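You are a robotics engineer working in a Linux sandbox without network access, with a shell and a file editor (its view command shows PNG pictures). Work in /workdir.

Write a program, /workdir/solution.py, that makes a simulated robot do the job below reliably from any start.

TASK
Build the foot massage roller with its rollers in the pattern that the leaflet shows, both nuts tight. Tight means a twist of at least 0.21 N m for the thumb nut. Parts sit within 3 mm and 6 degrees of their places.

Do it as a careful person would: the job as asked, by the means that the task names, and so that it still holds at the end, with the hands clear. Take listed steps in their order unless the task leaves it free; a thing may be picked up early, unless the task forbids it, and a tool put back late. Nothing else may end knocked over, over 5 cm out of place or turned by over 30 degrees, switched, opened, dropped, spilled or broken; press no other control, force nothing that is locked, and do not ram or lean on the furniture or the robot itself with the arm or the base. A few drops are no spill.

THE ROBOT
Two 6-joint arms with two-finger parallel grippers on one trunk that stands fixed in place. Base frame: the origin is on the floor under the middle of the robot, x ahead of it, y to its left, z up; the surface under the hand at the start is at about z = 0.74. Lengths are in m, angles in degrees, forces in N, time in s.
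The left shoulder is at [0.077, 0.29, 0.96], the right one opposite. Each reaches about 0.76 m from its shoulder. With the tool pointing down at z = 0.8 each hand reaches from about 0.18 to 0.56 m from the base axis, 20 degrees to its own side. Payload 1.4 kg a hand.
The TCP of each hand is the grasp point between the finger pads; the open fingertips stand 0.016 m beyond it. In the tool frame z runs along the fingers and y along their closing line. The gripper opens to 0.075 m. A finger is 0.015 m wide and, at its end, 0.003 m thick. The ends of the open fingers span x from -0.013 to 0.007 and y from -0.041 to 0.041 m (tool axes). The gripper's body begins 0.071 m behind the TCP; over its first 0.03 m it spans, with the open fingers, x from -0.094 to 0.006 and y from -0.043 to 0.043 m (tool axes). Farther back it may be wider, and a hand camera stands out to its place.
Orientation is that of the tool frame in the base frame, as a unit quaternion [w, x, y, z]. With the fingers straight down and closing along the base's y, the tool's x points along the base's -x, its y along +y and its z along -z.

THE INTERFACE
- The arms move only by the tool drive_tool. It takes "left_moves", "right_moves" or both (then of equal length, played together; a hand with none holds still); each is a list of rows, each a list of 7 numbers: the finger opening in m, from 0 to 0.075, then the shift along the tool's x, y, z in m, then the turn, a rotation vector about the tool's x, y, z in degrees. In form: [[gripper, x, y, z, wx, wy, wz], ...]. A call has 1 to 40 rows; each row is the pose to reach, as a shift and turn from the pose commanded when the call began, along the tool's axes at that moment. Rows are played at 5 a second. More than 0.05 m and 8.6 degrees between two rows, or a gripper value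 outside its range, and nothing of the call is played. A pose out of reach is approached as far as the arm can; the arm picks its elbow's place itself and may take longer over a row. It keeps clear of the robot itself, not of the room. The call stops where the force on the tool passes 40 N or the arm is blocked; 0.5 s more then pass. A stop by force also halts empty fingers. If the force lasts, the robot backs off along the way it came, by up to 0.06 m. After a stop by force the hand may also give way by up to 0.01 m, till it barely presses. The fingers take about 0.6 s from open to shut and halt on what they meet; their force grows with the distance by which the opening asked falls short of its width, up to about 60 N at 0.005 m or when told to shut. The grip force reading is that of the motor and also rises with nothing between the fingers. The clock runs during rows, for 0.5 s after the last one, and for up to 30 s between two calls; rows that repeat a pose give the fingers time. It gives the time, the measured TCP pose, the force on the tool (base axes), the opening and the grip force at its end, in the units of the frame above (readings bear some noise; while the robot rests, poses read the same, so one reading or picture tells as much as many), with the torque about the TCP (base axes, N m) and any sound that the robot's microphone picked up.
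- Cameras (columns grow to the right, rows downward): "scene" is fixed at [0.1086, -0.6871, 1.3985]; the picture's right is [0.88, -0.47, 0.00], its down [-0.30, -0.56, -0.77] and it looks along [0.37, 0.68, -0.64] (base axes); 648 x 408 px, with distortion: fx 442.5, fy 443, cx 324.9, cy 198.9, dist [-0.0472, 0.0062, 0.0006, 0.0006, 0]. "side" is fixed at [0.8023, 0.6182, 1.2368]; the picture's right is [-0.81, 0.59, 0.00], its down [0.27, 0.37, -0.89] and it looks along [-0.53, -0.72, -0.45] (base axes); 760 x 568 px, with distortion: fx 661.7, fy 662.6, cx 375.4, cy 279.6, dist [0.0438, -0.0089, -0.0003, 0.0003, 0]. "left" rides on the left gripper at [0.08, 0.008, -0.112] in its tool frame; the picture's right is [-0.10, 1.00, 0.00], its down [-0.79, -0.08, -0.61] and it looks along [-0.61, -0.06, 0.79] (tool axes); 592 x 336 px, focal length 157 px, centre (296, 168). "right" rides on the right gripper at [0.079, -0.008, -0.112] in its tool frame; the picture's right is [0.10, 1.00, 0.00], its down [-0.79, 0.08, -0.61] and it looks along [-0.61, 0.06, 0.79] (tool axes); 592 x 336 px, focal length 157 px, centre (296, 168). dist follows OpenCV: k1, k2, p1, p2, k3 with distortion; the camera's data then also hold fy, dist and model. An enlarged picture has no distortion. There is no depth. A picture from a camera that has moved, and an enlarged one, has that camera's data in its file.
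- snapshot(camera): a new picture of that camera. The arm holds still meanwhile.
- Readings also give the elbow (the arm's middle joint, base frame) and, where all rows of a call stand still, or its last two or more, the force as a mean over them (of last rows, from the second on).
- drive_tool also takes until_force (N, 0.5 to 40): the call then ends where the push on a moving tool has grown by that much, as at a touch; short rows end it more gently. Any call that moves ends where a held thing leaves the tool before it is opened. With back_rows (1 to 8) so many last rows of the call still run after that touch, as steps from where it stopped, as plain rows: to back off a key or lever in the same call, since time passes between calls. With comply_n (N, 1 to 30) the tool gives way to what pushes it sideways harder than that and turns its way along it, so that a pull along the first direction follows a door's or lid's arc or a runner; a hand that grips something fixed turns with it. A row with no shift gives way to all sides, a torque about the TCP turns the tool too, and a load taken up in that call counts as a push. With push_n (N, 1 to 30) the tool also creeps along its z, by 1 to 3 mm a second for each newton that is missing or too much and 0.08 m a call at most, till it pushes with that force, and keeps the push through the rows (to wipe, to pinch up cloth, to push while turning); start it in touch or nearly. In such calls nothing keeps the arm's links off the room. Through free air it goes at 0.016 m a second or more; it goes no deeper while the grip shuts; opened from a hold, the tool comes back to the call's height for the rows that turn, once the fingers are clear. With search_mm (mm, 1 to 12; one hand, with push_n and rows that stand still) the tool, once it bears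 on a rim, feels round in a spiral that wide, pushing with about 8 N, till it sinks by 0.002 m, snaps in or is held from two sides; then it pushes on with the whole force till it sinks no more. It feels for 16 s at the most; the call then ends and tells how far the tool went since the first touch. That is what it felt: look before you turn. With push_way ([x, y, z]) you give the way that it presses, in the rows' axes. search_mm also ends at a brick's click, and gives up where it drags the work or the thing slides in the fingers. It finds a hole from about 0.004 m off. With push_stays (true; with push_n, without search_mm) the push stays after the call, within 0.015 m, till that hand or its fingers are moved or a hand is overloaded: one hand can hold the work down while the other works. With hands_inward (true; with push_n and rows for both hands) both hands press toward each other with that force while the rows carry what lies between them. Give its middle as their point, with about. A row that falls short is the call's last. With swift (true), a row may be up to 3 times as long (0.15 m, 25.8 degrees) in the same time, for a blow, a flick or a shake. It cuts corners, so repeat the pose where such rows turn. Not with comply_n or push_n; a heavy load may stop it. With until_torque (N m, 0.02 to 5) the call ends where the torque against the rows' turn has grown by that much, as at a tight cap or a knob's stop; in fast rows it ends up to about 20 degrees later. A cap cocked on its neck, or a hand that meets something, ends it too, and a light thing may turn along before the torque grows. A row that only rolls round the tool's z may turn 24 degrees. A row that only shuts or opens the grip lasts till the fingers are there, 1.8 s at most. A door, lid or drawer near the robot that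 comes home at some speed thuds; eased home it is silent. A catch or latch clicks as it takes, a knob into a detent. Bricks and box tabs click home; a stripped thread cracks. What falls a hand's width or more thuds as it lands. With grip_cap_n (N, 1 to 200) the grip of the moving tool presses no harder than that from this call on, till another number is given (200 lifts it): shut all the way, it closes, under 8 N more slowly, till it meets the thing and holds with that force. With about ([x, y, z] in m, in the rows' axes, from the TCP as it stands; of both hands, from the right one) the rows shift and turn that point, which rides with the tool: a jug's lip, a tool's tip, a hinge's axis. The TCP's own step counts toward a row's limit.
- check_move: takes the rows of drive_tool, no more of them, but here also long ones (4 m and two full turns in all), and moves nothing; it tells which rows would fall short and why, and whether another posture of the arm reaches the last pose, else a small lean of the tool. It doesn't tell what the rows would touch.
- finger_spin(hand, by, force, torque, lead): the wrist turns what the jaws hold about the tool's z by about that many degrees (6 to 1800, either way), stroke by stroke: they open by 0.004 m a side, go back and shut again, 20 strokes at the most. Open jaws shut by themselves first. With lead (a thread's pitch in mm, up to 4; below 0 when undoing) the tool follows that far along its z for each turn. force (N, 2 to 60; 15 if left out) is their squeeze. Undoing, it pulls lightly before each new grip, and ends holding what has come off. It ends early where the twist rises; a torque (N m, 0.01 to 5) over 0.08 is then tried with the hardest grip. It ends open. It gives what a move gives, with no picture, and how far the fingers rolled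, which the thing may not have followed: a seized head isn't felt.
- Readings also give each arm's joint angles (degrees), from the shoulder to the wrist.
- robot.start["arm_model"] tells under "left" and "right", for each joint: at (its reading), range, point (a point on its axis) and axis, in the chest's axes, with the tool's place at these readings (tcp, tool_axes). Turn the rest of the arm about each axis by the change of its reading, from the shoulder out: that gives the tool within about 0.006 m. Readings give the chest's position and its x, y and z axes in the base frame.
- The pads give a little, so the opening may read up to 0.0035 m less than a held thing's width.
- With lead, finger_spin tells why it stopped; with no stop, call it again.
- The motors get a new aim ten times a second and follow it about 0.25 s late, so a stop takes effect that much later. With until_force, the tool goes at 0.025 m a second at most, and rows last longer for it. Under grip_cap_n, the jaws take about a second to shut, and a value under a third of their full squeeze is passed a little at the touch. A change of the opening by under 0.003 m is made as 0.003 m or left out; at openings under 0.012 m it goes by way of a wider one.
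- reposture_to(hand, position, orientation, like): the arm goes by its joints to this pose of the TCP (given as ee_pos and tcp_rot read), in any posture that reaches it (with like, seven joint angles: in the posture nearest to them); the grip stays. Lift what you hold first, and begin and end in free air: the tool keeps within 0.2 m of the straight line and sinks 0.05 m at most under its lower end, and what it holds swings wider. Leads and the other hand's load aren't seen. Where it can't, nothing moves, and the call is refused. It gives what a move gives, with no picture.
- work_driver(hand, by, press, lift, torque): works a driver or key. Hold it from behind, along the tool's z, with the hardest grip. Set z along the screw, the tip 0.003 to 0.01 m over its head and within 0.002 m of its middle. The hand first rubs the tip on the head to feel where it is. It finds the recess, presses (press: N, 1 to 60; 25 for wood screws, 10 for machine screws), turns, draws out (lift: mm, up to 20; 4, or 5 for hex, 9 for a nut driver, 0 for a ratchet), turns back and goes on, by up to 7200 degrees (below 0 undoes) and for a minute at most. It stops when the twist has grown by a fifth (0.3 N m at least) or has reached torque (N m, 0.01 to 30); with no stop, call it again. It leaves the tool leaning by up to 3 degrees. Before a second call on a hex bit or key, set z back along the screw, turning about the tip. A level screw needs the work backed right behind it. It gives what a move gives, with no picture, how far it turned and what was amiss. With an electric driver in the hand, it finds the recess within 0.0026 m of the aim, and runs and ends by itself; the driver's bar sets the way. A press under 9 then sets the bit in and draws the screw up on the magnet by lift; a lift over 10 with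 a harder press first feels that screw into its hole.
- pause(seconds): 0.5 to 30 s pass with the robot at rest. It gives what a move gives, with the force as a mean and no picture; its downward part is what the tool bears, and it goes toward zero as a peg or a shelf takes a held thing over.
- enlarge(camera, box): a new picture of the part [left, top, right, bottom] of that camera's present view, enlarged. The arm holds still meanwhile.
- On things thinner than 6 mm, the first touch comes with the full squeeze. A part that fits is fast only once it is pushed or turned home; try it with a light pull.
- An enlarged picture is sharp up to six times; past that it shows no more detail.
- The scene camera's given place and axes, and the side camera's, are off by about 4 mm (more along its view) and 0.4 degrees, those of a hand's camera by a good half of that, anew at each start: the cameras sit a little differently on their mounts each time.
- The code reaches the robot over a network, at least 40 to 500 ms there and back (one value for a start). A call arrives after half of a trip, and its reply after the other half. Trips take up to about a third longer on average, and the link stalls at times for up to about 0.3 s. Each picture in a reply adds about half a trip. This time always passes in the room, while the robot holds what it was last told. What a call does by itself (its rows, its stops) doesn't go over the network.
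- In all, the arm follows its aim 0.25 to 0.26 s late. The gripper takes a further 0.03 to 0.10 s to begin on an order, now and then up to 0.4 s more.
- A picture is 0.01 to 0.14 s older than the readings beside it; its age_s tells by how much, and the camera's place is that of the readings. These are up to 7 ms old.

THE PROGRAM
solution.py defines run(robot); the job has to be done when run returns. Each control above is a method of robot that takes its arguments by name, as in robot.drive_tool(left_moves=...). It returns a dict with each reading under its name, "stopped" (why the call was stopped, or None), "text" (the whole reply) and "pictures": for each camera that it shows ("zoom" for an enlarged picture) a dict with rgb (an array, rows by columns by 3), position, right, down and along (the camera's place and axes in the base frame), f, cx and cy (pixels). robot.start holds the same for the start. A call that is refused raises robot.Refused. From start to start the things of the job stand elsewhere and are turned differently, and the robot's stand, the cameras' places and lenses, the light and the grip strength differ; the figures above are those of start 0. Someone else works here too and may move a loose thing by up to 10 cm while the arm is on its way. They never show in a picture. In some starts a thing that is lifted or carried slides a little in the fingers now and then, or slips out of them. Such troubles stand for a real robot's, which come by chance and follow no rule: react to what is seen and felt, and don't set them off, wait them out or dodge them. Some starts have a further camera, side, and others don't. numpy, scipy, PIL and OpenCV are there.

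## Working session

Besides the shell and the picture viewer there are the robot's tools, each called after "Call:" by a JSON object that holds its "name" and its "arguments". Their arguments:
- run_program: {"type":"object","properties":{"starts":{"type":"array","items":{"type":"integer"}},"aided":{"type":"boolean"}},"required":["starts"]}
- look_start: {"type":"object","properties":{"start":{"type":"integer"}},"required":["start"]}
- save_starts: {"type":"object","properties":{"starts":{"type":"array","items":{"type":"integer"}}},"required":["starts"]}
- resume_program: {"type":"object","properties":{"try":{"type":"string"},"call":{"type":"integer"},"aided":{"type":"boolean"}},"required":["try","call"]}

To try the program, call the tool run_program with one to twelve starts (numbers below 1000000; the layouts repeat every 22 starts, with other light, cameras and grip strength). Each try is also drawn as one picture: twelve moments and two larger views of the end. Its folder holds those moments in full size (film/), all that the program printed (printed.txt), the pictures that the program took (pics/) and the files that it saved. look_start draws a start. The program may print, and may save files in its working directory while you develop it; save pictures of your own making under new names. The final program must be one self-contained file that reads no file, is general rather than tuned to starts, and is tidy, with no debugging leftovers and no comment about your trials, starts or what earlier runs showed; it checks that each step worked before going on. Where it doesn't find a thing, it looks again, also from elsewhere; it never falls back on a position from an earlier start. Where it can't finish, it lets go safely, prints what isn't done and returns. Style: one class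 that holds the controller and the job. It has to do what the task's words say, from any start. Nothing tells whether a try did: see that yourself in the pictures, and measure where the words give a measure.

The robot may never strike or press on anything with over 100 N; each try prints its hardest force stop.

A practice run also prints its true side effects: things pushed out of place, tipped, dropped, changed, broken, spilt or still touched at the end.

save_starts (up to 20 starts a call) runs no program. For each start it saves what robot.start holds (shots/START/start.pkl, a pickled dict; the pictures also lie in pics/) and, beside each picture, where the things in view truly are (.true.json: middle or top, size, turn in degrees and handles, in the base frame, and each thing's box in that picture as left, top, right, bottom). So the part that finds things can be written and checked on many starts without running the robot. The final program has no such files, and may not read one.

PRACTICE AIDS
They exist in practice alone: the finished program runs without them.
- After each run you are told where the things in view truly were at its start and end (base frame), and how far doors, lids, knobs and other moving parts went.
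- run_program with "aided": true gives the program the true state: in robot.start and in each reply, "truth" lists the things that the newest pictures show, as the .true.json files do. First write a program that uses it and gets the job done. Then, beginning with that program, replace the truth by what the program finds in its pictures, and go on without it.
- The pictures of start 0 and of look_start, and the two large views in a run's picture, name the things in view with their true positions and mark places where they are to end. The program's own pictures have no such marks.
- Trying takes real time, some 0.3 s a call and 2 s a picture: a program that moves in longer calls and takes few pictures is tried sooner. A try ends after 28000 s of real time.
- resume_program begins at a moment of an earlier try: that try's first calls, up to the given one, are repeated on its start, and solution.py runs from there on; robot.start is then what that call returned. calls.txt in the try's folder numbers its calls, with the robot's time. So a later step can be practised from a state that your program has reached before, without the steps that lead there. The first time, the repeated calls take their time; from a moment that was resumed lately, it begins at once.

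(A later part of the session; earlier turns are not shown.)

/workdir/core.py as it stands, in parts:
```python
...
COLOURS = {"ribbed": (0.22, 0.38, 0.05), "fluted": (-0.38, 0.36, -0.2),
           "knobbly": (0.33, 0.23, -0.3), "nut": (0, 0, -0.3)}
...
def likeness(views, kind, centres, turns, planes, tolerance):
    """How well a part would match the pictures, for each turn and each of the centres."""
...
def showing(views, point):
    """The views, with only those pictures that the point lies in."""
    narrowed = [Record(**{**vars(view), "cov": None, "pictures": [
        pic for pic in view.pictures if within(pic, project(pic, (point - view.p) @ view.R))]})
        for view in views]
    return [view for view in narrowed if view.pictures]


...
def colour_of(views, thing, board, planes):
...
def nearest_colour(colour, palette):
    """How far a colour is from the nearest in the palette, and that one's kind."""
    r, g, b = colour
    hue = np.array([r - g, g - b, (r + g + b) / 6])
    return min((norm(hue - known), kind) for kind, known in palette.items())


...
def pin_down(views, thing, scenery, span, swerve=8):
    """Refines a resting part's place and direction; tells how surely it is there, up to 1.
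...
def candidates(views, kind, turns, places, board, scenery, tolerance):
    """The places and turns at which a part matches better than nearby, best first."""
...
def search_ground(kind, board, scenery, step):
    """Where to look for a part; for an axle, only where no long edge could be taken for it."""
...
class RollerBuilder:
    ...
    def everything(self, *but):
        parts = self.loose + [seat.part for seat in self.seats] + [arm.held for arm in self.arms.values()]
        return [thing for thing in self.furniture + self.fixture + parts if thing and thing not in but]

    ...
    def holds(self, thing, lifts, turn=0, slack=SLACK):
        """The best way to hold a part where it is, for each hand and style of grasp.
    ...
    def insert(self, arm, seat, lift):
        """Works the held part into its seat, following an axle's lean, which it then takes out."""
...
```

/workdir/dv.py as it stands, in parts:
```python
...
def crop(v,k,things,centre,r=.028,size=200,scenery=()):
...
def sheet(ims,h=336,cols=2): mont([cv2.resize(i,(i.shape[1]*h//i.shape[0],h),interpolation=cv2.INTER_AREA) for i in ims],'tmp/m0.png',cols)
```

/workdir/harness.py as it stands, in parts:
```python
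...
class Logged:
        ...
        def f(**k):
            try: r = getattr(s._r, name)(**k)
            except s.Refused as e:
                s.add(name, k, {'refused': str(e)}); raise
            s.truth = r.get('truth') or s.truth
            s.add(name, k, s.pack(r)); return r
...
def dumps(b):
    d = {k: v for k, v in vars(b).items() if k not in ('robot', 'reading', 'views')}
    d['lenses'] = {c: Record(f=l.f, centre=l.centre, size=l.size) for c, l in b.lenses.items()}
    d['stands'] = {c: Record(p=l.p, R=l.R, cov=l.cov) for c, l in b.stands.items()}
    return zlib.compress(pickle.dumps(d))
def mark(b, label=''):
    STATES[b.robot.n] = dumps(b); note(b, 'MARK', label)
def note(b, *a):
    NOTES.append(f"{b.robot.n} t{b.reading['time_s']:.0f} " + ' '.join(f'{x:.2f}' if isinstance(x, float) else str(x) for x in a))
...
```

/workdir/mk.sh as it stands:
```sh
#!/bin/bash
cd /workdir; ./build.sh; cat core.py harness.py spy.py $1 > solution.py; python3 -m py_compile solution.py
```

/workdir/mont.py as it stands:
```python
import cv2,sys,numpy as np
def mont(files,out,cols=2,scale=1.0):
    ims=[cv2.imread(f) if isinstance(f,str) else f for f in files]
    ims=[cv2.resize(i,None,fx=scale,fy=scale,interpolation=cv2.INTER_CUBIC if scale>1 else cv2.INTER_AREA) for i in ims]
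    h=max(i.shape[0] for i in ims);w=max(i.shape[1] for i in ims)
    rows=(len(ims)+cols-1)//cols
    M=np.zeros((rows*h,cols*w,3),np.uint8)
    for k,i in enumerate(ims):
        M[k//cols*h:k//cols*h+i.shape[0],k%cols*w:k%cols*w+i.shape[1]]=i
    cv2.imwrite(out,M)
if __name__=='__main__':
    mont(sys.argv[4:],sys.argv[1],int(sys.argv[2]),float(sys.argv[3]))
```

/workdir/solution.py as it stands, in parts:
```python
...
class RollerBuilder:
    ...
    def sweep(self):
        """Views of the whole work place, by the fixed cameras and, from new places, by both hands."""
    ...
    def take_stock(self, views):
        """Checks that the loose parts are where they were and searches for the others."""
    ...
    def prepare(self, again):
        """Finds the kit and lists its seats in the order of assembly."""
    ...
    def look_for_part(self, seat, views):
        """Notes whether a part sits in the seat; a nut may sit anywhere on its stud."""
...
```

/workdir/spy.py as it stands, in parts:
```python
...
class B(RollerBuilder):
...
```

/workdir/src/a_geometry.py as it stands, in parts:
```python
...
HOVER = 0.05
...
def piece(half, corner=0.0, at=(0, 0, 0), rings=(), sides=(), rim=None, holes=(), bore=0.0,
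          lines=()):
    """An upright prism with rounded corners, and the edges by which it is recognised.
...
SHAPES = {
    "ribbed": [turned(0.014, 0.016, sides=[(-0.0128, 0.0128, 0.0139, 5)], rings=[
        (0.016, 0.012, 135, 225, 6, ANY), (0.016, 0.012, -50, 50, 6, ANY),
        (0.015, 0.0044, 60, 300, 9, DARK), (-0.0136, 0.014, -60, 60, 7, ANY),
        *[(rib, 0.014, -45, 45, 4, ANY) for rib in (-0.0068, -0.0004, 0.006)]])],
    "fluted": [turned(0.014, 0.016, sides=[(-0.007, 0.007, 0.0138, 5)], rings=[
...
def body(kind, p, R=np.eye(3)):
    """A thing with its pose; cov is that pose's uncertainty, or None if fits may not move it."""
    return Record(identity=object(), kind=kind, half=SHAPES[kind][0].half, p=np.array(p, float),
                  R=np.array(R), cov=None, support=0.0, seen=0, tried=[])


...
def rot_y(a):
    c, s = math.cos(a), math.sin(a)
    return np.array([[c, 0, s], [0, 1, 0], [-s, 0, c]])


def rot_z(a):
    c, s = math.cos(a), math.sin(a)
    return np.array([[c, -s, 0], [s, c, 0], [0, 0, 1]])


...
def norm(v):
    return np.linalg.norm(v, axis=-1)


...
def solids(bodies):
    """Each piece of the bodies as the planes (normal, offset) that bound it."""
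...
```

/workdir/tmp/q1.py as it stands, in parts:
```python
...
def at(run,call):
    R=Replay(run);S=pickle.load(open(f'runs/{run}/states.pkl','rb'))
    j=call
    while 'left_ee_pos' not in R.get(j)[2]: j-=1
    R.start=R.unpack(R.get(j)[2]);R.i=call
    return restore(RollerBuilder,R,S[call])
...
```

View /workdir/runs/036_start440004/film.png

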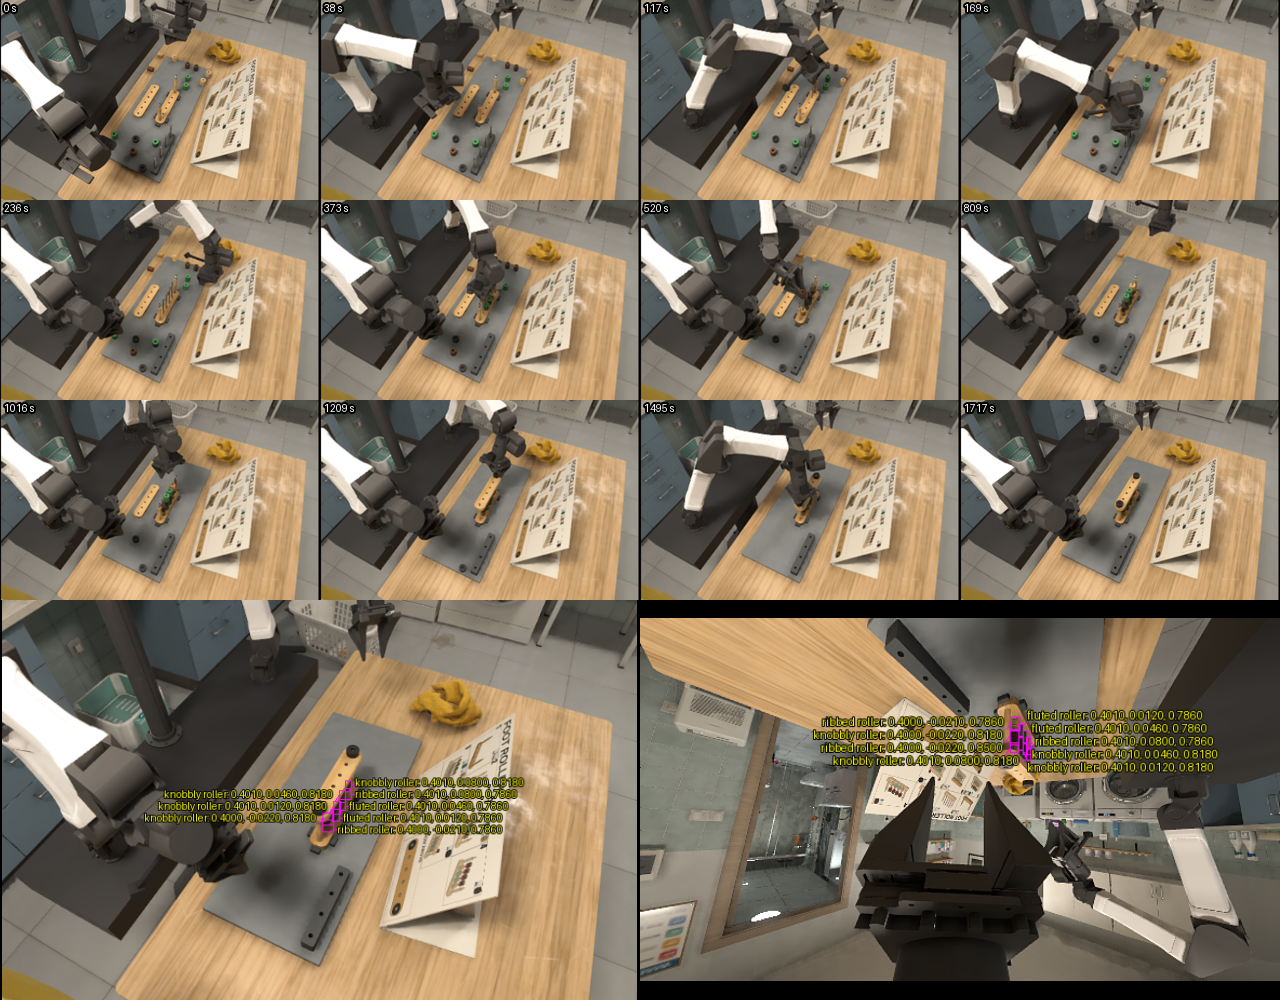

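```bash
cd /workdir; tail -3 runs/036_start770007/calls.txt; awk '$2>800 && $2<1010' runs/036_start440004/calls.txt | awk '{printf "%s:%s:%s ", $1,$2,substr($4,1,1)}'; cat > x10.py <<'E'
def main(robot):
    start = pickle.loads(zlib.decompress(base64.b64decode(START)))
    r = robot.pause(seconds=.5)
    robot.start = {**r, 'pictures': {c: robot.snapshot(camera=c)['pictures'][c] for c in start}}
    b = B(robot); b.prepare()
    mark(b, 'sweep'); views = b.sweep()
    for seat in b.seats: b.look_for_part(seat, views)
    for k in range(3):
        mark(b, 'sweep'); views = b.sweep(); b.take_stock(views)
        for t in b.loose: note(b, t.kind, t.p * 1e3, t.R[:, 2])
    mark(b, 'end')
E
./mk.sh x10.py; python3 -c "
import pickle,base64,zlib
print('START =',base64.b64encode(zlib.compress(pickle.dumps(['scene','side','left','right']))))" >> solution.py; ls runs/036_start440004/pics | head -9; cat dv.py; cat tmp/q1.py
```

```text
632 1011.0 s enlarge
633 1011.4 s enlarge
634 1011.9 s enlarge
638:802.2:d 639:802.4:e 640:804.6:d 641:804.7:e 642:807.2:d 643:807.3:e 644:809.1:d 645:809.2:e 646:811.1:d 647:811.2:e 648:813.4:d 649:813.5:e 650:816.9:d 651:819.7:d 652:819.8:e 653:822.3:d 654:822.4:e 655:825.6:d 656:825.7:e 657:827.8:d 658:827.9:e 659:830.4:d 660:830.5:e 661:832.2:d 662:832.3:e 663:834.1:d 664:834.2:e 665:836.3:d 666:836.4:e 667:839.8:d 668:839.9:e 669:840.0:e 670:840.2:e 671:840.3:e 672:840.5:e 673:840.7:e 674:840.9:e 675:841.1:e 676:869.9:d 677:870.0:e 678:872.6:d 679:872.7:e 680:875.8:d 681:876.0:e 682:878.1:d 683:878.2:e 684:880.8:d 685:880.9:e 686:882.7:d 687:882.8:e 688:884.8:d 689:884.9:e 690:887.0:d 691:887.1:e 692:890.9:d 693:893.7:d 694:893.8:e 695:896.3:d 696:896.5:e 697:899.4:d 698:899.5:e 699:901.6:d 700:901.8:e 701:903.9:d 702:904.0:e 703:905.7:d 704:905.9:e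 705:907.6:d 706:907.7:e 707:909.8:d 708:909.9:e 709:912.9:d 710:913.0:e 711:913.1:e 712:913.3:e 713:913.4:e 714:913.6:e 715:913.8:e 716:914.0:e 717:914.1:e 718:942.4:d 719:942.5:e 720:945.0:d 721:945.1:e 722:948.2:d 723:948.3:e 724:950.5:d 725:950.6:e 726:953.1:d 727:953.2:e 728:954.9:d 729:955.0:e 730:956.8:d 731:956.9:e 732:959.0:d 733:959.2:e 734:962.5:d 735:965.3:d 736:965.4:e 737:968.0:d 738:968.1:e 739:971.2:d 740:971.3:e 741:973.4:d 742:973.7:e 743:976.3:d 744:976.4:e 745:978.1:d 746:978.2:e 747:979.9:d 748:980.0:e 749:982.1:d 750:982.2:e 751:985.8:d 752:985.9:e 753:986.1:e 754:986.2:e 755:986.4:e 756:986.6:e 757:986.7:e 758:986.9:e 759:987.1:e 000_left.json
000_left.png
000_right.json
000_right.png
000_scene.json
000_scene.png
000_side.json
000_side.png
001_zoom.json
from core import *
import pickle,json,time,sys
from mont import mont
np.set_printoptions(precision=2,suppress=True,linewidth=200)
def load(run): return pickle.load(open(f'runs/{run}/log.pkl','rb'))
def data(p):
    p=dict(p);p['rgb']=cv2.imdecode(p['png'],1)[...,::-1];return p
def mkview(d,cov=None):
    p,R=stated_pose(d);return Record(p=p,R=R,cov=cov,pictures=[picture(d)],blockers=np.zeros((0,18,4)))
def draw(view,things,scenery=(),k=0,s=1):
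    pic=view.pictures[k];im=cv2.resize(pic.rgb[...,::-1],None,fx=s,fy=s,interpolation=cv2.INTER_CUBIC)
    if not things: return im
    P,T=visible_outline(view,things,scenery);l=(P-view.p)@view.R;u=project(pic,l);t=image_direction(l,T@view.R)
    for a,b,ok in zip((u+.5)*s-.5,t,within(pic,u)):
        if ok: cv2.line(im,tuple(((a-b*1.5)*16).astype(int)),tuple(((a+b*1.5)*16).astype(int)),(255,0,255),1,cv2.LINE_AA,4)
    return im
def truth(s):
    return json.load(open(f'shots/{s%22}/pics/000_scene.true.json'))['things']
def truth(s):
    import glob
    T={}
    for f in sorted(glob.glob(f'shots/{s%22}/pics/*.true.json')):
        for t in json.load(open(f))['things']: T[(t['name'],tuple(t['centre']))]=t
    return list(T.values())
def origin(s):
    ax=[t['centre'] for t in truth(s) if 'axle' in t['name']]
    return np.array([ax[0][0]-.08,max(a[1] for a in ax)+.15,0])
def fixture(o):
    return [body('frame',o+BASE_TOP*Z),body('board',o+BOARD_Z*Z),body('rack',o+[.08,-.222,BOARD_Z+.015])]
import glob
class End(BaseException): pass
class Replay:
    class Refused(Exception): pass
    def __init__(s,run,stop=None):
        s.files=sorted(glob.glob(f'runs/{run}/log0*.pkl')+glob.glob(f'runs/{run}/log[1-9]*.pkl'));s.i=0;s.ch=None;s.stop=stop;s.start=s.unpack(s.get(0)[2])
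    def get(s,i):
        if i//40>=len(s.files): raise End()
        if s.ch!=i//40: s.ch=i//40;s.buf=pickle.load(open(s.files[s.ch],'rb'))
        if i%40>=len(s.buf): raise End()
        return s.buf[i%40]
    def all(s):
        for i in range(10**6):
            try: yield (i,*s.get(i))
            except End: return
    def unpack(s,r):
        if 'refused' in r: raise s.Refused(r['refused'])
        return {**r,'pictures':{c:{**p,'rgb':cv2.imdecode(p['rgb'],1)} for c,p in r['pictures'].items()}}
    def __getattr__(s,name):
        def f(**k):
            s.i+=1
            if s.stop and s.i>=s.stop: raise End()
            n,kk,r=s.get(s.i)
            if n!=name or kk.get('camera')!=k.get('camera'): print('DIVERGED',s.i,n,name);raise End()
            return s.unpack(r)
        return f
def crop(v,k,things,centre,r=.028,size=200,scenery=()):
    pic=v.pictures[k];l=(centre-v.p)@v.R;u=project(pic,l)
    if not within(pic,u,5): return None
    s=size/2/(r*pic.f/l[2]);M=np.array([[s,0,size/2-s*u[0]],[0,s,size/2-s*u[1]]])
    im=cv2.warpAffine(pic.rgb[...,::-1],M,(size,size),flags=cv2.INTER_CUBIC)
    if things:
        P,T=visible_outline(v,things,scenery)
        for a in project(pic,(P-v.p)@v.R)*s+M[:,2]:
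            if abs(a).max()<1e4: cv2.circle(im,tuple((a*16).astype(int)),16,(255,0,255),-1,cv2.LINE_AA,4)
    return im
def true_things(s,F):
    out=[]
    for t in truth(s):
        if 'roller' in t['name']:
            R=F[0].R@rot_z(math.radians(t['yaw']+90))@rot_y(math.pi/2) if t['tilt'] else np.eye(3)
            out.append(body('axle' if 'axle' in t['name'] else t['name'].split()[0],F[0].R@(t['centre']-origin(s))+F[0].p*[1,1,0],R))
    return out
def plot(series,w=420,h=200,ylim=None,xlim=None,label=''):
    im=np.full((h,w,3),255,np.uint8);S=[np.array(s,float) if np.ndim(s)==2 else np.c_[np.arange(len(s)),s] for s in series];A=np.concatenate(S)
    lo=np.nanmin(A,0);hi=np.nanmax(A,0)
    if ylim: lo[1],hi[1]=ylim
    if xlim: lo[0],hi[0]=xlim
    f=lambda P:np.c_[(P[:,0]-lo[0])/(hi[0]-lo[0]+1e-9)*(w-10)+5,h-5-(P[:,1]-lo[1])/(hi[1]-lo[1]+1e-9)*(h-10)].astype(np.int32)
    cv2.polylines(im,[f(np.array([[lo[0],0],[hi[0],0]]))],0,(200,200,200))
    for s,c in zip(S,itertools.cycle([(200,0,0),(0,0,220),(0,150,0),(0,0,0),(200,0,200),(0,150,200)])): cv2.polylines(im,[f(s)],0,c,1,cv2.LINE_AA)
    cv2.putText(im,f'{label} y {lo[1]:.2f}..{hi[1]:.2f} x {lo[0]:.1f}..{hi[0]:.1f}',(4,12),0,.4,(0,0,0));cv2.rectangle(im,(0,0),(w-1,h-1),(0,0,0));return im
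def jlog(run,h):
    R=Replay(run)
    def rp(r):
        w,*xyz=r[h+'_tcp_rot'];return np.array(r[h+'_ee_pos']),Rotation.from_quat([*xyz,w]).as_matrix()
    cmd=rp(R.start);O=[]
    for i,n,k,r in R.all():
        if n=='drive_tool' and h+'_moves' in k:
            m=k[h+'_moves'][-1];cmd=compose(cmd,(np.array(m[1:4]),rotation(np.radians(m[4:]))))
            O.append((i,np.degrees(inverse(h,*cmd)),np.degrees(inverse(h,*rp(r))),r[h+'_joint angles']))
    return [np.array(c) for c in zip(*O)]
def play(run,x,g):
    for f in ('harness.py','spy.py',x): exec(open(f).read(),g)
    R=Replay(run);R.truth=[];type(R).n=property(lambda s:s.i)
    st=[l for l in open(f'runs/{run}/solution.py') if l.startswith("STATE = b")]
    if st: exec(st[0],g)
    try: g['main'](R)
    except (End,Setback) as e: print('end',e)
def sheet(ims,h=336,cols=2): mont([cv2.resize(i,(i.shape[1]*h//i.shape[0],h),interpolation=cv2.INTER_AREA) for i in ims],'tmp/m0.png',cols)
from dv import *
import core,zlib
exec(open('harness.py').read())
def at(run,call):
    R=Replay(run);S=pickle.load(open(f'runs/{run}/states.pkl','rb'))
    j=call
    while 'left_ee_pos' not in R.get(j)[2]: j-=1
    R.start=R.unpack(R.get(j)[2]);R.i=call
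    return restore(RollerBuilder,R,S[call])
if __name__=='__main__':
  import re
  out=[]
  for f in sorted(glob.glob('runs/02[0-4]*/notes.txt')):
    run=f.split('/')[1]
    for l in open(f):
      m=re.match(r'(\d+) t\d+ choose (\d+) (\w+) LYING \[(.*?)\] (\w+)',l)
      if not m: continue
      call=int(m[1]);S=pickle.load(open(f'runs/{run}/states.pkl','rb'));k=max(c for c in S if c<=call)
      b=at(run,k);R=b.robot;p=np.array(m[4].split(),float)+b.frame.p
      t=min(b.loose,key=lambda t:norm(t.p-p))
      if k!=call: continue
      while R.get(R.i+1)[0]=='drive_tool': b.reading=R.drive_tool()
      v=b.register(b.view(m[5],around(t,.02)))
      out.append((run,call,v,t,b.everything(t)));print(run,call,t.kind,v.trusted)
  pickle.dump(out,open('tmp/lying.pkl','wb'))
```

Call:
{"name": "resume_program", "arguments": {"try": "036_start770007", "call": 634, "aided": true}}

```text
start 770007: the program ran to its end; ended at 1487 s after 268 calls; force stops 0; side effects: none; picture: runs/037_start770007/film.png
truly, at the start (base frame, m): roller axle middle [0.48, -0.27, 0.814], turned -90.0 degrees; roller axle middle [0.48, -0.318, 0.814], turned -90.0 degrees; roller axle middle [0.48, -0.366, 0.814], turned -90.0 degrees; roller axle middle [0.48, -0.414, 0.814], turned -90.0 degrees; ribbed roller middle [0.21, 0.118, 0.754], turned -87.0 degrees; fluted roller middle [0.385, 0.145, 0.768], turned -132.0 degrees; fluted roller middle [0.252, -0.288, 0.768], turned -147.0 degrees; ribbed roller middle [0.484, 0.031, 0.768], turned -163.0 degrees; knobbly roller middle [0.26, 0.063, 0.768], turned 118.0 degrees; knobbly roller middle [0.31, 0.047, 0.768], turned -96.0 degrees; knobbly roller middle [0.42, -0.299, 0.768], turned -86.0 degrees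; knobbly roller middle [0.418, 0.237, 0.754], turned 0.0 degrees; ribbed roller middle [0.336, 0.204, 0.768], turned 130.0 degrees; fluted roller middle [0.499, -0.049, 0.768], turned -78.0 degrees; fluted roller middle [0.353, -0.383, 0.768], turned 71.0 degrees; ribbed roller middle [0.496, 0.191, 0.768], turned 42.0 degrees
truly, at the end (base frame, m): roller axle middle [0.4, -0.103, 0.817], turned -70.0 degrees; roller axle middle [0.399, -0.069, 0.817], turned -70.0 degrees; roller axle middle [0.4, -0.137, 0.817], turned -59.0 degrees; roller axle middle [0.399, -0.172, 0.817], turned -76.0 degrees; ribbed roller middle [0.21, 0.118, 0.754], turned -87.0 degrees; fluted roller middle [0.385, 0.145, 0.768], turned -132.0 degrees; fluted roller middle [0.252, -0.288, 0.768], turned -147.0 degrees; ribbed roller middle [0.4, -0.068, 0.786], turned 149.0 degrees; knobbly roller middle [0.4, -0.138, 0.818], turned 125.0 degrees; knobbly roller middle [0.4, -0.103, 0.818], turned -125.0 degrees; knobbly roller middle [0.399, -0.069, 0.818], turned 8.0 degrees; knobbly roller middle [0.511, 0.287, 0.754], turned -99.0 degrees; ribbed roller middle [0.336, 0.204, 0.768], turned 130.0 degrees; fluted roller middle [0.4, -0.137, 0.786], turned -62.0 degrees; fluted roller middle [0.4, -0.103, 0.786], turned 156.0 degrees; ribbed roller middle [0.399, -0.172, 0.786], turned 3.0 degrees
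calls 268 real 607 cpu 215
```

Call:
{"name": "resume_program", "arguments": {"try": "036_start440004", "call": 675, "aided": true}}

```text
start 440004: the program ran to its end; ended at 1260 s after 267 calls; force stops 0; side effects: none; picture: runs/038_start440004/film.png
truly, at the start (base frame, m): roller axle middle [0.48, -0.12, 0.814], turned -90.0 degrees; roller axle middle [0.48, -0.168, 0.814], turned -90.0 degrees; roller axle middle [0.48, -0.216, 0.814], turned -90.0 degrees; roller axle middle [0.48, -0.264, 0.814], turned -90.0 degrees; ribbed roller middle [0.502, 0.243, 0.768], turned 11.0 degrees; fluted roller middle [0.423, 0.234, 0.768], turned -13.0 degrees; fluted roller middle [0.258, -0.209, 0.768], turned -163.0 degrees; ribbed roller middle [0.211, 0.349, 0.754], turned 93.0 degrees; knobbly roller middle [0.436, 0.323, 0.768], turned -78.0 degrees; knobbly roller middle [0.388, 0.321, 0.768], turned -112.0 degrees; knobbly roller middle [0.368, -0.24, 0.768], turned 8.0 degrees; knobbly roller middle [0.21, 0.223, 0.754], turned 93.0 degrees; ribbed roller middle [0.301, 0.342, 0.768], turned -112.0 degrees; fluted roller middle [0.435, 0.175, 0.768], turned 5.0 degrees; fluted roller middle [0.432, -0.166, 0.768], turned -46.0 degrees; ribbed roller middle [0.51, 0.308, 0.768], turned 132.0 degrees
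truly, at the end (base frame, m): roller axle middle [0.399, -0.022, 0.817], turned -98.0 degrees; roller axle middle [0.399, 0.013, 0.817], turned -76.0 degrees; roller axle middle [0.399, 0.046, 0.817], turned -77.0 degrees; roller axle middle [0.399, 0.08, 0.817], turned -32.0 degrees; ribbed roller middle [0.399, 0.08, 0.786], turned -69.0 degrees; fluted roller middle [0.399, 0.046, 0.786], turned -103.0 degrees; fluted roller middle [0.399, 0.013, 0.85], turned -124.0 degrees; ribbed roller middle [0.211, 0.349, 0.754], turned 93.0 degrees; knobbly roller middle [0.4, 0.046, 0.818], turned -168.0 degrees; knobbly roller middle [0.399, 0.08, 0.818], turned 159.0 degrees; knobbly roller middle [0.4, 0.012, 0.818], turned 82.0 degrees; knobbly roller middle [0.399, -0.023, 0.818], turned 5.0 degrees; ribbed roller middle [0.399, 0.079, 0.85], turned 118.0 degrees; fluted roller middle [0.399, 0.045, 0.85], turned -65.0 degrees; fluted roller middle [0.4, 0.012, 0.786], turned 11.0 degrees; ribbed roller middle [0.399, -0.022, 0.786], turned 42.0 degrees
calls 267 real 709 cpu 346
```

```bash
cd /workdir; cp core.py solution.py; grep -v " part " runs/037_start770007/notes.txt | cut -c1-120; echo; grep -v " part " runs/038_start440004/notes.txt | cut -c1-120; sed -n 1,175p src/b_vision.py
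```

```text
34 t1058 reg right 0.59 0.59 0.59 1.34
57 t1082 stock False 8 19
83 t1153 reg right 0.56 0.61 0.63 0.60
100 t1168 stock False 8 19
100 t1168 NOTE rffrkkkkrffr [ 397 -120] 2
100 t1168 MARK sweep
142 t1257 MARK sweep
184 t1318 stock False 8 10
184 t1318 rail [ 292.61 -129.78  760.27] [-0.  0.  1.]
184 t1318 fluted [383.13 145.63 768.27] [0. 0. 1.]
184 t1318 fluted [ 249.32 -288.04  768.22] [-0.  0.  1.]
184 t1318 ribbed [333.95 204.74 768.33] [-0.  0.  1.]
184 t1318 nut [ 296.06 -341.29  759.29] [ 0. -0.  1.]
184 t1318 nut [ 266.82 -405.28  759.21] [ 0. -0.  1.]
184 t1318 knobbly [509.88 288.11 754.07] [ 0.98 -0.18  0.  ]
184 t1318 ribbed [207.24 118.89 753.97] [1.   0.05 0.  ]
184 t1318 MARK sweep
226 t1401 stock False 8 10
226 t1401 rail [ 292.61 -129.79  760.27] [-0.  0.  1.]
226 t1401 fluted [383.06 145.66 768.29] [0. 0. 1.]
226 t1401 fluted [ 249.31 -287.88  768.25] [-0.  0.  1.]
226 t1401 ribbed [333.97 204.9  768.42] [-0.  0.  1.]
226 t1401 nut [ 296.03 -341.34  759.35] [ 0. -0.  1.]
226 t1401 nut [ 266.92 -405.3   759.26] [ 0. -0.  1.]
226 t1401 knobbly [509.83 288.17 754.09] [ 0.98 -0.19  0.  ]
226 t1401 ribbed [207.35 118.83 753.98] [1.   0.05 0.  ]
226 t1401 MARK sweep
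268 t1483 stock False 8 10
268 t1483 rail [ 292.6  -129.79  760.26] [-0.  0.  1.]
268 t1483 fluted [383.19 145.53 768.26] [0. 0. 1.]
268 t1483 fluted [ 249.25 -287.86  768.26] [-0.  0.  1.]
268 t1483 ribbed [333.95 204.7  768.45] [-0.  0.  1.]
268 t1483 nut [ 295.94 -341.22  759.37] [ 0. -0.  1.]
268 t1483 nut [ 266.78 -405.27  759.29] [ 0. -0.  1.]
268 t1483 knobbly [509.96 288.12 754.12] [ 0.98 -0.19  0.  ]
268 t1483 ribbed [207.34 118.79 753.98] [1.   0.06 0.  ]
268 t1483 MARK end

51 t891 reg side 0.51 0.51 0.51 9.13
57 t898 stock False 4 19
63 t936 reg left 0.49 0.72 0.71 4.02
99 t973 reg side 0.51 0.51 0.51 0.02
99 t973 stock False 4 19
99 t973 NOTE rffrkkkkrffr [397  30] 2
99 t973 MARK sweep
107 t1016 reg left 0.59 0.61 0.61 1.35
141 t1052 reg side 0.51 0.51 0.51 0.03
141 t1052 MARK sweep
183 t1102 reg side 0.52 0.52 0.52 0.03
183 t1102 stock False 3 14
183 t1102 rail [293.28  19.54 760.1 ] [ 0. -0.  1.]
183 t1102 nut [ 432.54 -280.07  759.13] [0. 0. 1.]
183 t1102 nut [ 345.42 -182.54  759.16] [0. 0. 1.]
183 t1102 MARK sweep
189 t1143 reg left 0.50 0.69 0.68 10.50
225 t1180 reg side 0.53 0.53 0.54 0.02
225 t1180 stock False 3 14
225 t1180 rail [293.26  19.58 760.08] [ 0. -0.  1.]
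225 t1180 nut [ 432.52 -280.2   759.16] [0. 0. 1.]
225 t1180 nut [ 345.27 -182.45  759.18] [0. 0. 1.]
225 t1180 MARK sweep
233 t1223 reg left 0.57 0.61 0.58 1.20
267 t1259 reg side 0.53 0.53 0.53 0.01
267 t1259 stock False 3 14
267 t1259 rail [293.26  19.57 760.08] [ 0. -0.  1.]
267 t1259 nut [ 432.51 -280.24  759.19] [0. 0. 1.]
267 t1259 nut [ 345.29 -182.62  759.21] [0. 0. 1.]
267 t1259 MARK end

# ---------------------------------------------------------------------------- outlines

def round_outline(part, centres, axis, eye):
    """Edge samples of a turned piece, for one centre or for many."""
    to_eye = eye - centres
    height = (to_eye @ axis)[..., None]
    radial = to_eye - height * axis
    up = (np.where(height < 0, -1, 1) * axis)[..., None, :]
    front = unit(radial)[..., None, :]
    across = np.cross(up, front)
    h, r, degrees, on_side, tone = part.marks.T
    hidden = np.arcsin(np.minimum(part.corner / (norm(radial) + 1e-9), 0.8))[..., None]
    angle = (np.radians(degrees) - hidden * np.sin(np.radians(degrees)))[..., None]
    outward = np.cos(angle) * front + np.sin(angle) * across
    tangent = np.where(on_side[:, None] > 0, up, np.cross(up, outward))
    points = centres[..., None, :] + h[:, None] * up + r[:, None] * outward
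    return points, tangent, outward, tone.astype(int)


def flat_outline(part, centre, R, eye):
    """Edge samples of a flat piece: its rims and the holes in its upper face."""
    (a, b, c), r = part.half, part.corner
    step = max(0.007, b / 25)
    flat = [((s * a, y, 0), s * X) for s in (-1, 1) for y in np.arange(r - b + 0.003, b - r, step)]
    flat += [((x, s * b, 0), s * Y) for s in (-1, 1) for x in np.arange(r - a + 0.002, a - r, step)]
    for angle in np.radians(np.arange(11.25, 360, 22.5)) if r > 0.01 else ():
        out = rot_z(angle)[:, 0]
        flat.append((np.sign(out) * [a - r, b - r, 0] + r * out, out))
    points, outward = np.array(flat).transpose(1, 0, 2)
    facing = np.sum((R.T @ (eye - centre) - points) * outward, axis=1) > 0
    upper = ~facing | (part.rim == ANY)
    points = np.r_[points[upper] + c * Z, points[facing] - c * Z]
    outward = np.r_[outward[upper], outward[facing]]
    tone = np.full(len(points), part.rim)
    for y in part.holes:
        points = np.r_[points, y * Y + c * Z + part.bore * PRISM[:16:2]]
        outward = np.r_[outward, PRISM[:16:2]]
        tone = np.r_[tone, [DARK] * 8]
    return centre + points @ R.T, np.cross(Z, outward) @ R.T, outward @ R.T, tone


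def outline(thing, eye):
    """Points on a body's edges with their tangents, outward directions and tones."""
    found = []
    for part in SHAPES[thing.kind]:
        centre = thing.p + thing.R @ part.at
        if len(part.marks):
            found.append(round_outline(part, centre, thing.R[:, 2], eye))
        elif part.rim is not None:
            found.append(flat_outline(part, centre, thing.R, eye))
        for start, end, outward, count in part.lines:
            points = centre + np.linspace(start, end, count) @ thing.R.T
            found.append((points, unit(np.gradient(points, axis=0)), [thing.R @ outward] * count,
                          [DARK] * count))
    return [np.concatenate(column) for column in zip(*found)]


# ---------------------------------------------------------------------------- pictures

# Makes differences of colour count for more than differences of brightness.
VIVID = (4 * np.eye(3) - 1).astype(np.float32)


def picture(data):
    """A camera's reply as a picture without distortion, with pixel centres at whole numbers."""
    rgb = np.ascontiguousarray(data["rgb"])
    f, centre = data["f"], np.array([data["cx"], data["cy"]]) - 0.5
    if np.any(data.get("dist", 0)):
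        lens = np.array([[f, 0, centre[0]], [0, data["fy"], centre[1]], [0, 0, 1]])
        plain = np.array([[f, 0, centre[0]], [0, f, centre[1]], [0, 0, 1]])
        rgb = cv2.undistort(rgb, lens, np.array(data["dist"], float), None, plain)
    return Record(rgb=rgb, f=f, centre=centre, size=np.array(rgb.shape[1::-1]), fields={})


def stated_pose(data):
    axes = np.c_[data["right"], data["down"], data["along"]]
    return np.array(data["position"], float), Rotation.from_matrix(axes).as_matrix()


def project(pic, local):
    """Pixels of points that are given in the camera's axes."""
    return pic.centre + pic.f * local[..., :2] / np.maximum(local[..., 2:], 1e-4)


def within(pic, pixels, margin=3):
    return np.all((pixels > margin) & (pixels < pic.size - 1 - margin), axis=-1)


def box_around(lens, view, points):
    """The part of a camera's picture that holds the points, or None if they are not in it."""
    pixels = project(lens, (points - view.p) @ view.R)
    middle = (pixels.min(0) + pixels.max(0)) / 2
    half = np.maximum(np.ptp(pixels, axis=0) / 2 + 2, lens.size / 12)
    low, high = np.clip([middle - half, middle + half], 0, lens.size).astype(int)
    return [*low.tolist(), *high.tolist()] if (high - low).min() > 30 else None


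def image_direction(local, direction):
    return unit(direction[..., :2] * local[..., 2:] - local[..., :2] * direction[..., 2:])


def look_up(image, pixels):
    at = np.clip(pixels + 0.5, 0, np.array(image.shape[1::-1]) - 1).astype(int)
    return image[at[..., 1], at[..., 0]]


def edge_field(pic, blur):
    """Per pixel, the doubled angle of the edge's normal, of length 1 on a distinct edge."""
    if blur not in pic.fields:
        tones = cv2.GaussianBlur(np.log(pic.rgb + np.float32(25)), (0, 0), blur) @ VIVID
        gx, gy = (cv2.Sobel(tones, cv2.CV_32F, *order, scale=blur / 8) for order in ((1, 0), (0, 1)))
        xx, xy, yy = (gx * gx).sum(2), (gx * gy).sum(2), (gy * gy).sum(2)
        field = np.dstack([xx - yy, 2 * xy]) / (xx + yy + 0.07 ** 2)[..., None]
        pic.fields[blur] = field.astype(np.float16)
    return pic.fields[blur]


def agreement(pic, local, tangent, blur):
    """How well edge samples (camera axes) lie along the picture's edges, and which are in it."""
    pixels = project(pic, local)
    field = look_up(edge_field(pic, blur), pixels)
    t = image_direction(local, tangent)
    score = (field[..., 0] * (t[..., 1] ** 2 - t[..., 0] ** 2)
             - field[..., 1] * 2 * t[..., 0] * t[..., 1])
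    inside = within(pic, pixels)
    return score * inside, inside


def blur_for(pic, distance, tolerance):
    """The blur at which edges that are off by the tolerance still count."""
    return float(2 ** np.clip(round(math.log2(0.6 * tolerance * pic.f / distance)), 0, 4))


def find_edges(pic, pixels, normals, tone, reach):
    """Offset along each normal to the likeliest edge within reach, and that edge's weight."""
    half = int(min(1.6 * reach.max(), 60)) + 3
    steps = np.arange(-half, half + 1)
    line = pixels[:, None] + steps[:, None] * normals[:, None]
    along = (normals[:, ::-1] * [1, -1])[:, None]
    profile = np.mean([cv2.remap(pic.rgb, (line + k * along).astype(np.float32), None,
                                 cv2.INTER_LINEAR, borderMode=cv2.BORDER_REPLICATE)
                       for k in (-1.5, -0.5, 0.5, 1.5)], axis=0, dtype=np.float32)
    kernel = np.array([[-0.25, -0.5, 0, 0.5, 0.25]], np.float32)
    slope = norm(cv2.filter2D(profile, -1, kernel))
    contrast = cv2.filter2D(np.log(profile + 25), -1, -kernel)
    strength = np.where((tone == ANY)[:, None], norm(contrast),
                        np.einsum("nsc,nc->ns", contrast, TONES[tone]))[:, 1:-1]
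    before, here, after = slope[:, :-2], slope[:, 1:-1], slope[:, 2:]
    offset = steps[1:-1] + 0.5 * (before - after) / np.minimum(before - 2 * here + after, -1e-6)
    far = np.abs(offset) / reach[:, None]
    peak = (here >= before) & (here > after) & (strength > 0.045) & (far < 1.6)
    merit = peak * np.sqrt(np.clip(strength, 0, 0.5)) * np.exp(-0.5 * np.minimum(far, 9) ** 2)
    rows, best = np.arange(len(pixels)), merit.argmax(1)
    weight = peak[rows, best] * np.clip(strength[rows, best] / 0.15, 0, 1)
    return offset[rows, best] * (weight > 0), weight


def edge_residuals(view, pic, samples, reach):
    """Distances from samples to the edges found, as (points, sideways directions, distances,
    weights, noise), all in the room's axes and units."""
    points, tangent, outward, tone = samples
    local = (points - view.p) @ view.R
    keep = within(pic, project(pic, local))
    if not keep.any():
        return None
    local = local[keep]
    normals = image_direction(local, tangent[keep] @ view.R)[:, ::-1] * [1, -1]
    inward = np.sum(normals * image_direction(local, outward[keep] @ view.R), axis=1) < 0
    normals[inward] *= -1
    sideways = np.c_[normals, -np.sum(normals * local[:, :2], axis=1) / local[:, 2]]
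    pixel = local[:, 2] / pic.f / norm(sideways)
    offset, weight = find_edges(pic, project(pic, local), normals, tone[keep],
                                np.maximum(reach / pixel, 1.2))
    return (points[keep], unit(sideways) @ view.R.T, offset * pixel, weight,
```

```bash
cd /workdir; cat > tmp/w1.py <<'E'
import sys; sys.path.insert(0,'tmp')
from q1 import *
b=at('037_start770007',226);views=b.sweep()
t=[t for t in b.loose if t.kind=='knobbly'][0]
cl=[c for c in b.furniture if c.kind=='cloth']
print(np.array([c.p[:2]*1e3 for c in cl]).round().tolist())
print(len(b.holds(t,(HOVER,0))),len(b.holds(t,(HOVER,0),slack=.005)))
F=b.furniture;b.furniture=[f for f in F if f.kind!='cloth']
h=b.holds(t,(HOVER,0));print([(k[1],round(v.cost,1)) for k,v in h.items()])
ims=[crop(v,k,[t],t.p,.07,260) for v in views for k in range(len(v.pictures))]
sheet([i for i in ims if i is not None],260,4)
E
./py tmp/w1.py
```

```text
[[458.0, 330.0], [458.0, 360.0], [458.0, 390.0], [488.0, 360.0], [488.0, 390.0], [518.0, 330.0], [518.0, 360.0], [518.0, 390.0], [518.0, 420.0], [518.0, 450.0], [548.0, 330.0], [548.0, 360.0], [548.0, 420.0], [578.0, 390.0], [578.0, 420.0], [578.0, 450.0], [608.0, 330.0], [608.0, 360.0], [638.0, 360.0], [638.0, 420.0], [668.0, 450.0]]
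0 0
[((-80, 0.008, 0), np.float64(4.6)), ((-80, 0.012, 0), np.float64(4.4)), ((-70, 0.008, 0), np.float64(5.0)), ((-70, 0.012, 0), np.float64(4.4)), ((-60, 0.008, 0), np.float64(5.7)), ((-60, 0.012, 0), np.float64(4.4)), ((-50, 0.012, 0), np.float64(4.4)), ((-40, 0.012, 0), np.float64(4.5)), ((-90, 0.012, 0), np.float64(5.6)), ((-90, 0.008, 0), np.float64(5.9))]
```

View /workdir/tmp/m0.png

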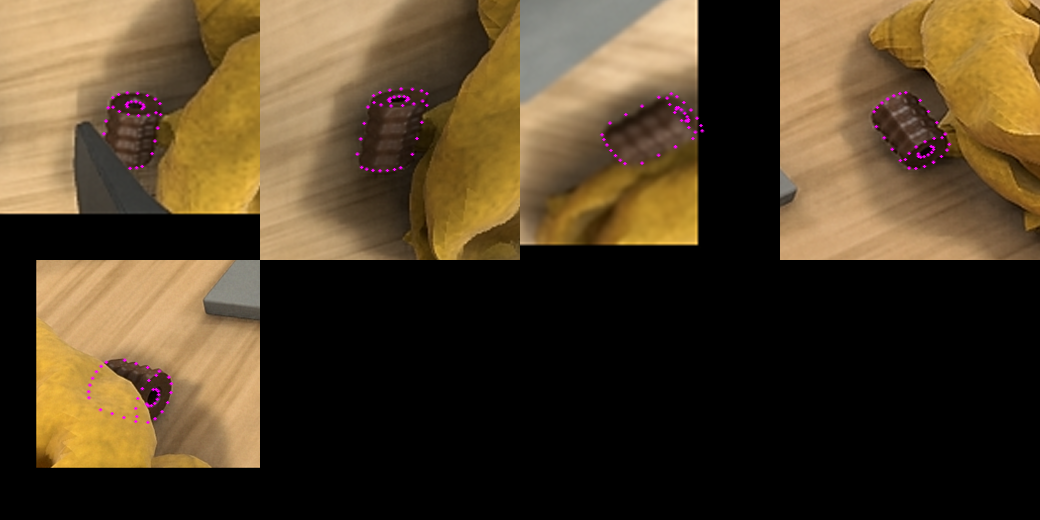

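```bash
cd /workdir; cat > tmp/w2.py <<'E'
import sys; sys.path.insert(0,'tmp')
from q1 import *
b=at('038_start440004',183);views=b.sweep()
t=body('ribbed',(.2085,.3495,.754),rot_z(.05)@rot_y(math.pi/2))
sc=b.everything()
print(nearest_colour(colour_of(views,t,b.board,solids(sc)),COLOURS),len(showing(views,t.p)))
print(pin_down(views,t,sc,.007),t.support,t.p*1e3,t.R[:,2])
for v in showing(views,t.p): print(v.camera,len(v.pictures),likeness([v],'ribbed',t.p[None],[t.R],solids(sc),.001))
lying=[rot_z(a)@rot_y(math.pi/2) for a in np.radians(range(0,180,20))]
for i,c in enumerate(itertools.islice(candidates(views,'ribbed',lying,search_ground('ribbed',b.board,sc,.004),b.board,sc,.001),120)):
    if i<5 or norm(c.p-t.p)<.03: print(i,c.p*1e3,c.R[:,2],likeness(views,'ribbed',c.p[None],[c.R],solids(sc),.001),len(showing(views,c.p)),nearest_colour(colour_of(views,c,b.board,solids(sc)),COLOURS),pin_down(views,c,sc,.007))
ims=[crop(v,k,[t],t.p,.05,260) for v in views for k in range(len(v.pictures))]
sheet([i for i in ims if i is not None],260,4)
E
./py tmp/w2.py
```

```text
(np.float64(0.032149700621678455), 'ribbed') 5
0.3645235397267858 0.5147058823529411 [206.35 348.21 754.  ] [1.   0.02 0.  ]
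left 1 [[0.08]]
left 1 [[0.08]]
left 1 [[0.23]]
scene 1 [[0.23]]
side 3 [[0.23]]
0 [154. 506. 754.] [1. 0. 0.] [[0.31]] 1 (np.float64(0.35527740886490033), 'nut') 0.21212121212121213
1 [ 162. -230.  754.] [1. 0. 0.] [[0.28]] 4 (np.float64(0.3833340189087191), 'nut') 0.28645757826440943
2 [ 162. -198.  754.] [1. 0. 0.] [[0.26]] 4 (np.float64(0.3904934302249972), 'nut') 0.24100533348092915
3 [254. -14. 766.] [1. 0. 0.] [[0.27]] 8 (np.float64(0.331598928466363), 'nut') 0.29470978634287226
4 [206. 350. 754.] [1. 0. 0.] [[0.26]] 5 (np.float64(0.06166412426883799), 'ribbed') 0.37353378307718205
33 [186. 358. 754.] [1. 0. 0.] [[0.19]] 4 (np.float64(0.1555658624707132), 'ribbed') 0.3105904167441899
71 [186. 338. 754.] [1. 0. 0.] [[0.15]] 5 (np.float64(0.2071867593869595), 'ribbed') 0.2510158530347924
83 [210. 370. 754.] [1. 0. 0.] [[0.14]] 5 (np.float64(0.11192811238296471), 'ribbed') 0.1521287087492414
```

View /workdir/tmp/m0.png

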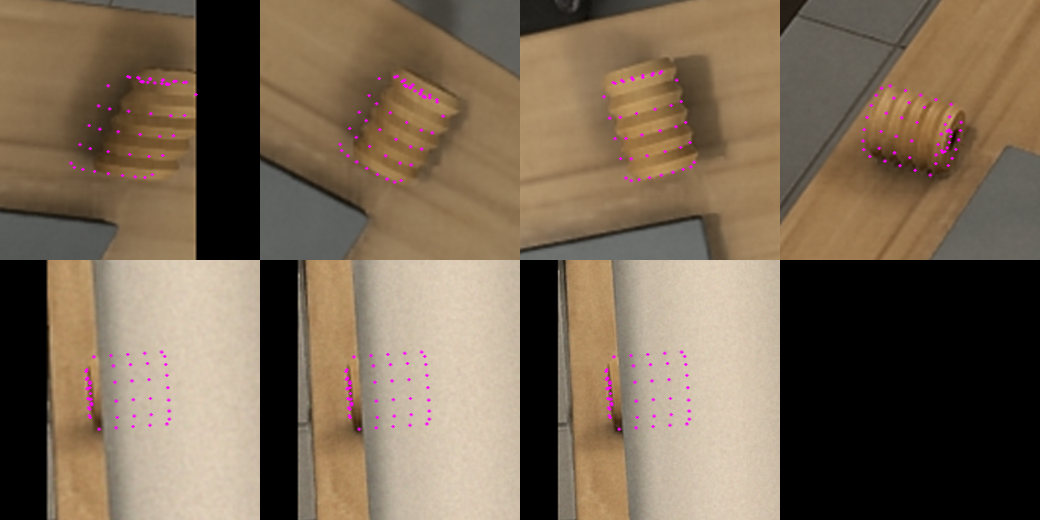

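```bash
cd /workdir; grep -h -A6 "choose .* ribbed LYING" runs/0{29,30,31,32,33,34}*/notes.txt | grep " pick " | awk '{print $4}' | sort | tr '\n' ' '; echo; cat > tmp/w3.py <<'E'
import sys; sys.path.insert(0,'tmp')
from q1 import *
SHAPES['leaflet'].append(piece((0.1485, 0.21, 0.003), at=(0.1485, 0, -0.004)))
b=at('038_start440004',99)
for s in b.seats[:15]: s.part=body(s.kind,s.p,s.R)
ims=[]
for k in range(4):
    views=b.sweep()
    t=body('ribbed',(.2085,.3495,.754),rot_z(.05)@rot_y(math.pi/2))
    sc=b.everything()
    print([round(v.support,2) for v in views if v.trusted])
    ims+=[i for i in [crop(v,0,[t],t.p,.05,200) for v in views[:8]] if i is not None][:4]
    print(pin_down(views,t,sc,.007),t.support,t.p*1e3,t.R[:,2])
    for v in showing(views,t.p):
        u=body('ribbed',t.p,t.R);print('  ',v.camera,len(v.pictures),likeness([v],'ribbed',t.p[None],[t.R],solids(sc),.001), v.camera!='side' and (round(pin_down([v],u,sc,.007),2),(u.p-t.p)*1e3))
sheet(ims,200,6)
E
./py tmp/w3.py
```

```text
0.19 0.38 0.56 0.58 0.58 0.59 0.59 0.61 0.62 0.62 0.62 0.62 0.63 0.63 0.63 0.64 0.64 0.64 0.65 0.66 0.67 0.68 0.68 0.68 0.69 0.69 0.69 0.69 0.70 0.70 0.71 0.71 0.71 0.71 0.72 0.73 0.74 0.74 0.74 0.74 0.74 0.74 0.75 0.77 0.77 0.78 0.79 
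[np.float64(0.9), np.float64(0.9), np.float64(0.84), np.float64(0.74), np.float64(0.84), np.float64(0.86), np.float64(0.91), np.float64(0.9), np.float64(0.93), np.float64(0.92), np.float64(0.78), np.float64(0.83), np.float64(0.84), np.float64(0.91), np.float64(0.86), np.float64(0.8), np.float64(0.84), np.float64(0.6)]
0.15261044176706828 0.30522088353413657 [204.3  345.47 754.  ] [ 0.03 -1.    0.  ]
   left 1 [[0.]] (np.float64(0.21), array([-6.5 , -6.92, -0.  ]))
   left 1 [[0.]] (np.float64(0.21), array([-5.1 , -5.89,  0.  ]))
   right 1 [[0.]] (np.float64(0.29), array([-6.97, -6.33, -0.  ]))
   scene 1 [[0.]] (np.float64(0.28), array([-5.42, -5.27,  0.  ]))
   side 3 [[0.]] False
[np.float64(0.92), np.float64(0.88), np.float64(0.83), np.float64(0.73), np.float64(0.81), np.float64(0.88), np.float64(0.91), np.float64(0.86), np.float64(0.92), np.float64(0.91), np.float64(0.81), np.float64(0.83), np.float64(0.8), np.float64(0.92), np.float64(0.87), np.float64(0.84), np.float64(0.84), np.float64(0.58)]
0.13901345291479822 0.27802690582959644 [204.35 344.98 754.  ] [ 0.03 -1.   -0.  ]
   left 1 [[0.]] (np.float64(0.36), array([-5.04, -5.18,  0.  ]))
   left 1 [[0.]] (np.float64(0.21), array([-5.23, -6.45,  0.  ]))
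   scene 1 [[0.]] (np.float64(0.33), array([-4.93, -5.23,  0.  ]))
   side 3 [[0.]] False
[np.float64(0.93), np.float64(0.88), np.float64(0.78), np.float64(0.78), np.float64(0.8), np.float64(0.69), np.float64(0.89), np.float64(0.82), np.float64(0.93), np.float64(0.92), np.float64(0.83), np.float64(0.74), np.float64(0.79), np.float64(0.92), np.float64(0.95), np.float64(0.84), np.float64(0.84), np.float64(0.6)]
0.1520912547528517 0.3041825095057034 [204.35 343.06 753.99] [ 0.04 -1.   -0.  ]
   left 1 [[0.]] (np.float64(0.2), array([ 0.06, -6.66, -0.  ]))
   left 1 [[0.]] (np.float64(0.24), array([-4.48, -5.85, -0.  ]))
   left 1 [[0.]] (np.float64(0.19), array([-5.82, -4.57, -0.  ]))
   scene 1 [[0.]] (np.float64(0.24), array([ 5.9 , -4.55,  0.  ]))
   side 3 [[0.]] False
[np.float64(0.91), np.float64(0.9), np.float64(0.8), np.float64(0.69), np.float64(0.8), np.float64(0.87), np.float64(0.92), np.float64(0.88), np.float64(0.93), np.float64(0.91), np.float64(0.81), np.float64(0.79), np.float64(0.69), np.float64(0.87), np.float64(0.87), np.float64(0.83), np.float64(0.85), np.float64(0.6)]
0.17408906882591094 0.3481781376518219 [204.31 345.57 754.  ] [ 0.04 -1.   -0.  ]
   left 1 [[0.]] (np.float64(0.21), array([-4.72, -5.93,  0.  ]))
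   left 1 [[0.]] (np.float64(0.18), array([-5.36, -5.75,  0.  ]))
   right 1 [[0.]] (np.float64(0.27), array([-5.99, -6.53, -0.  ]))
   scene 1 [[0.]] (np.float64(0.3), array([-4.83, -6.37, -0.  ]))
   side 3 [[0.]] False
```

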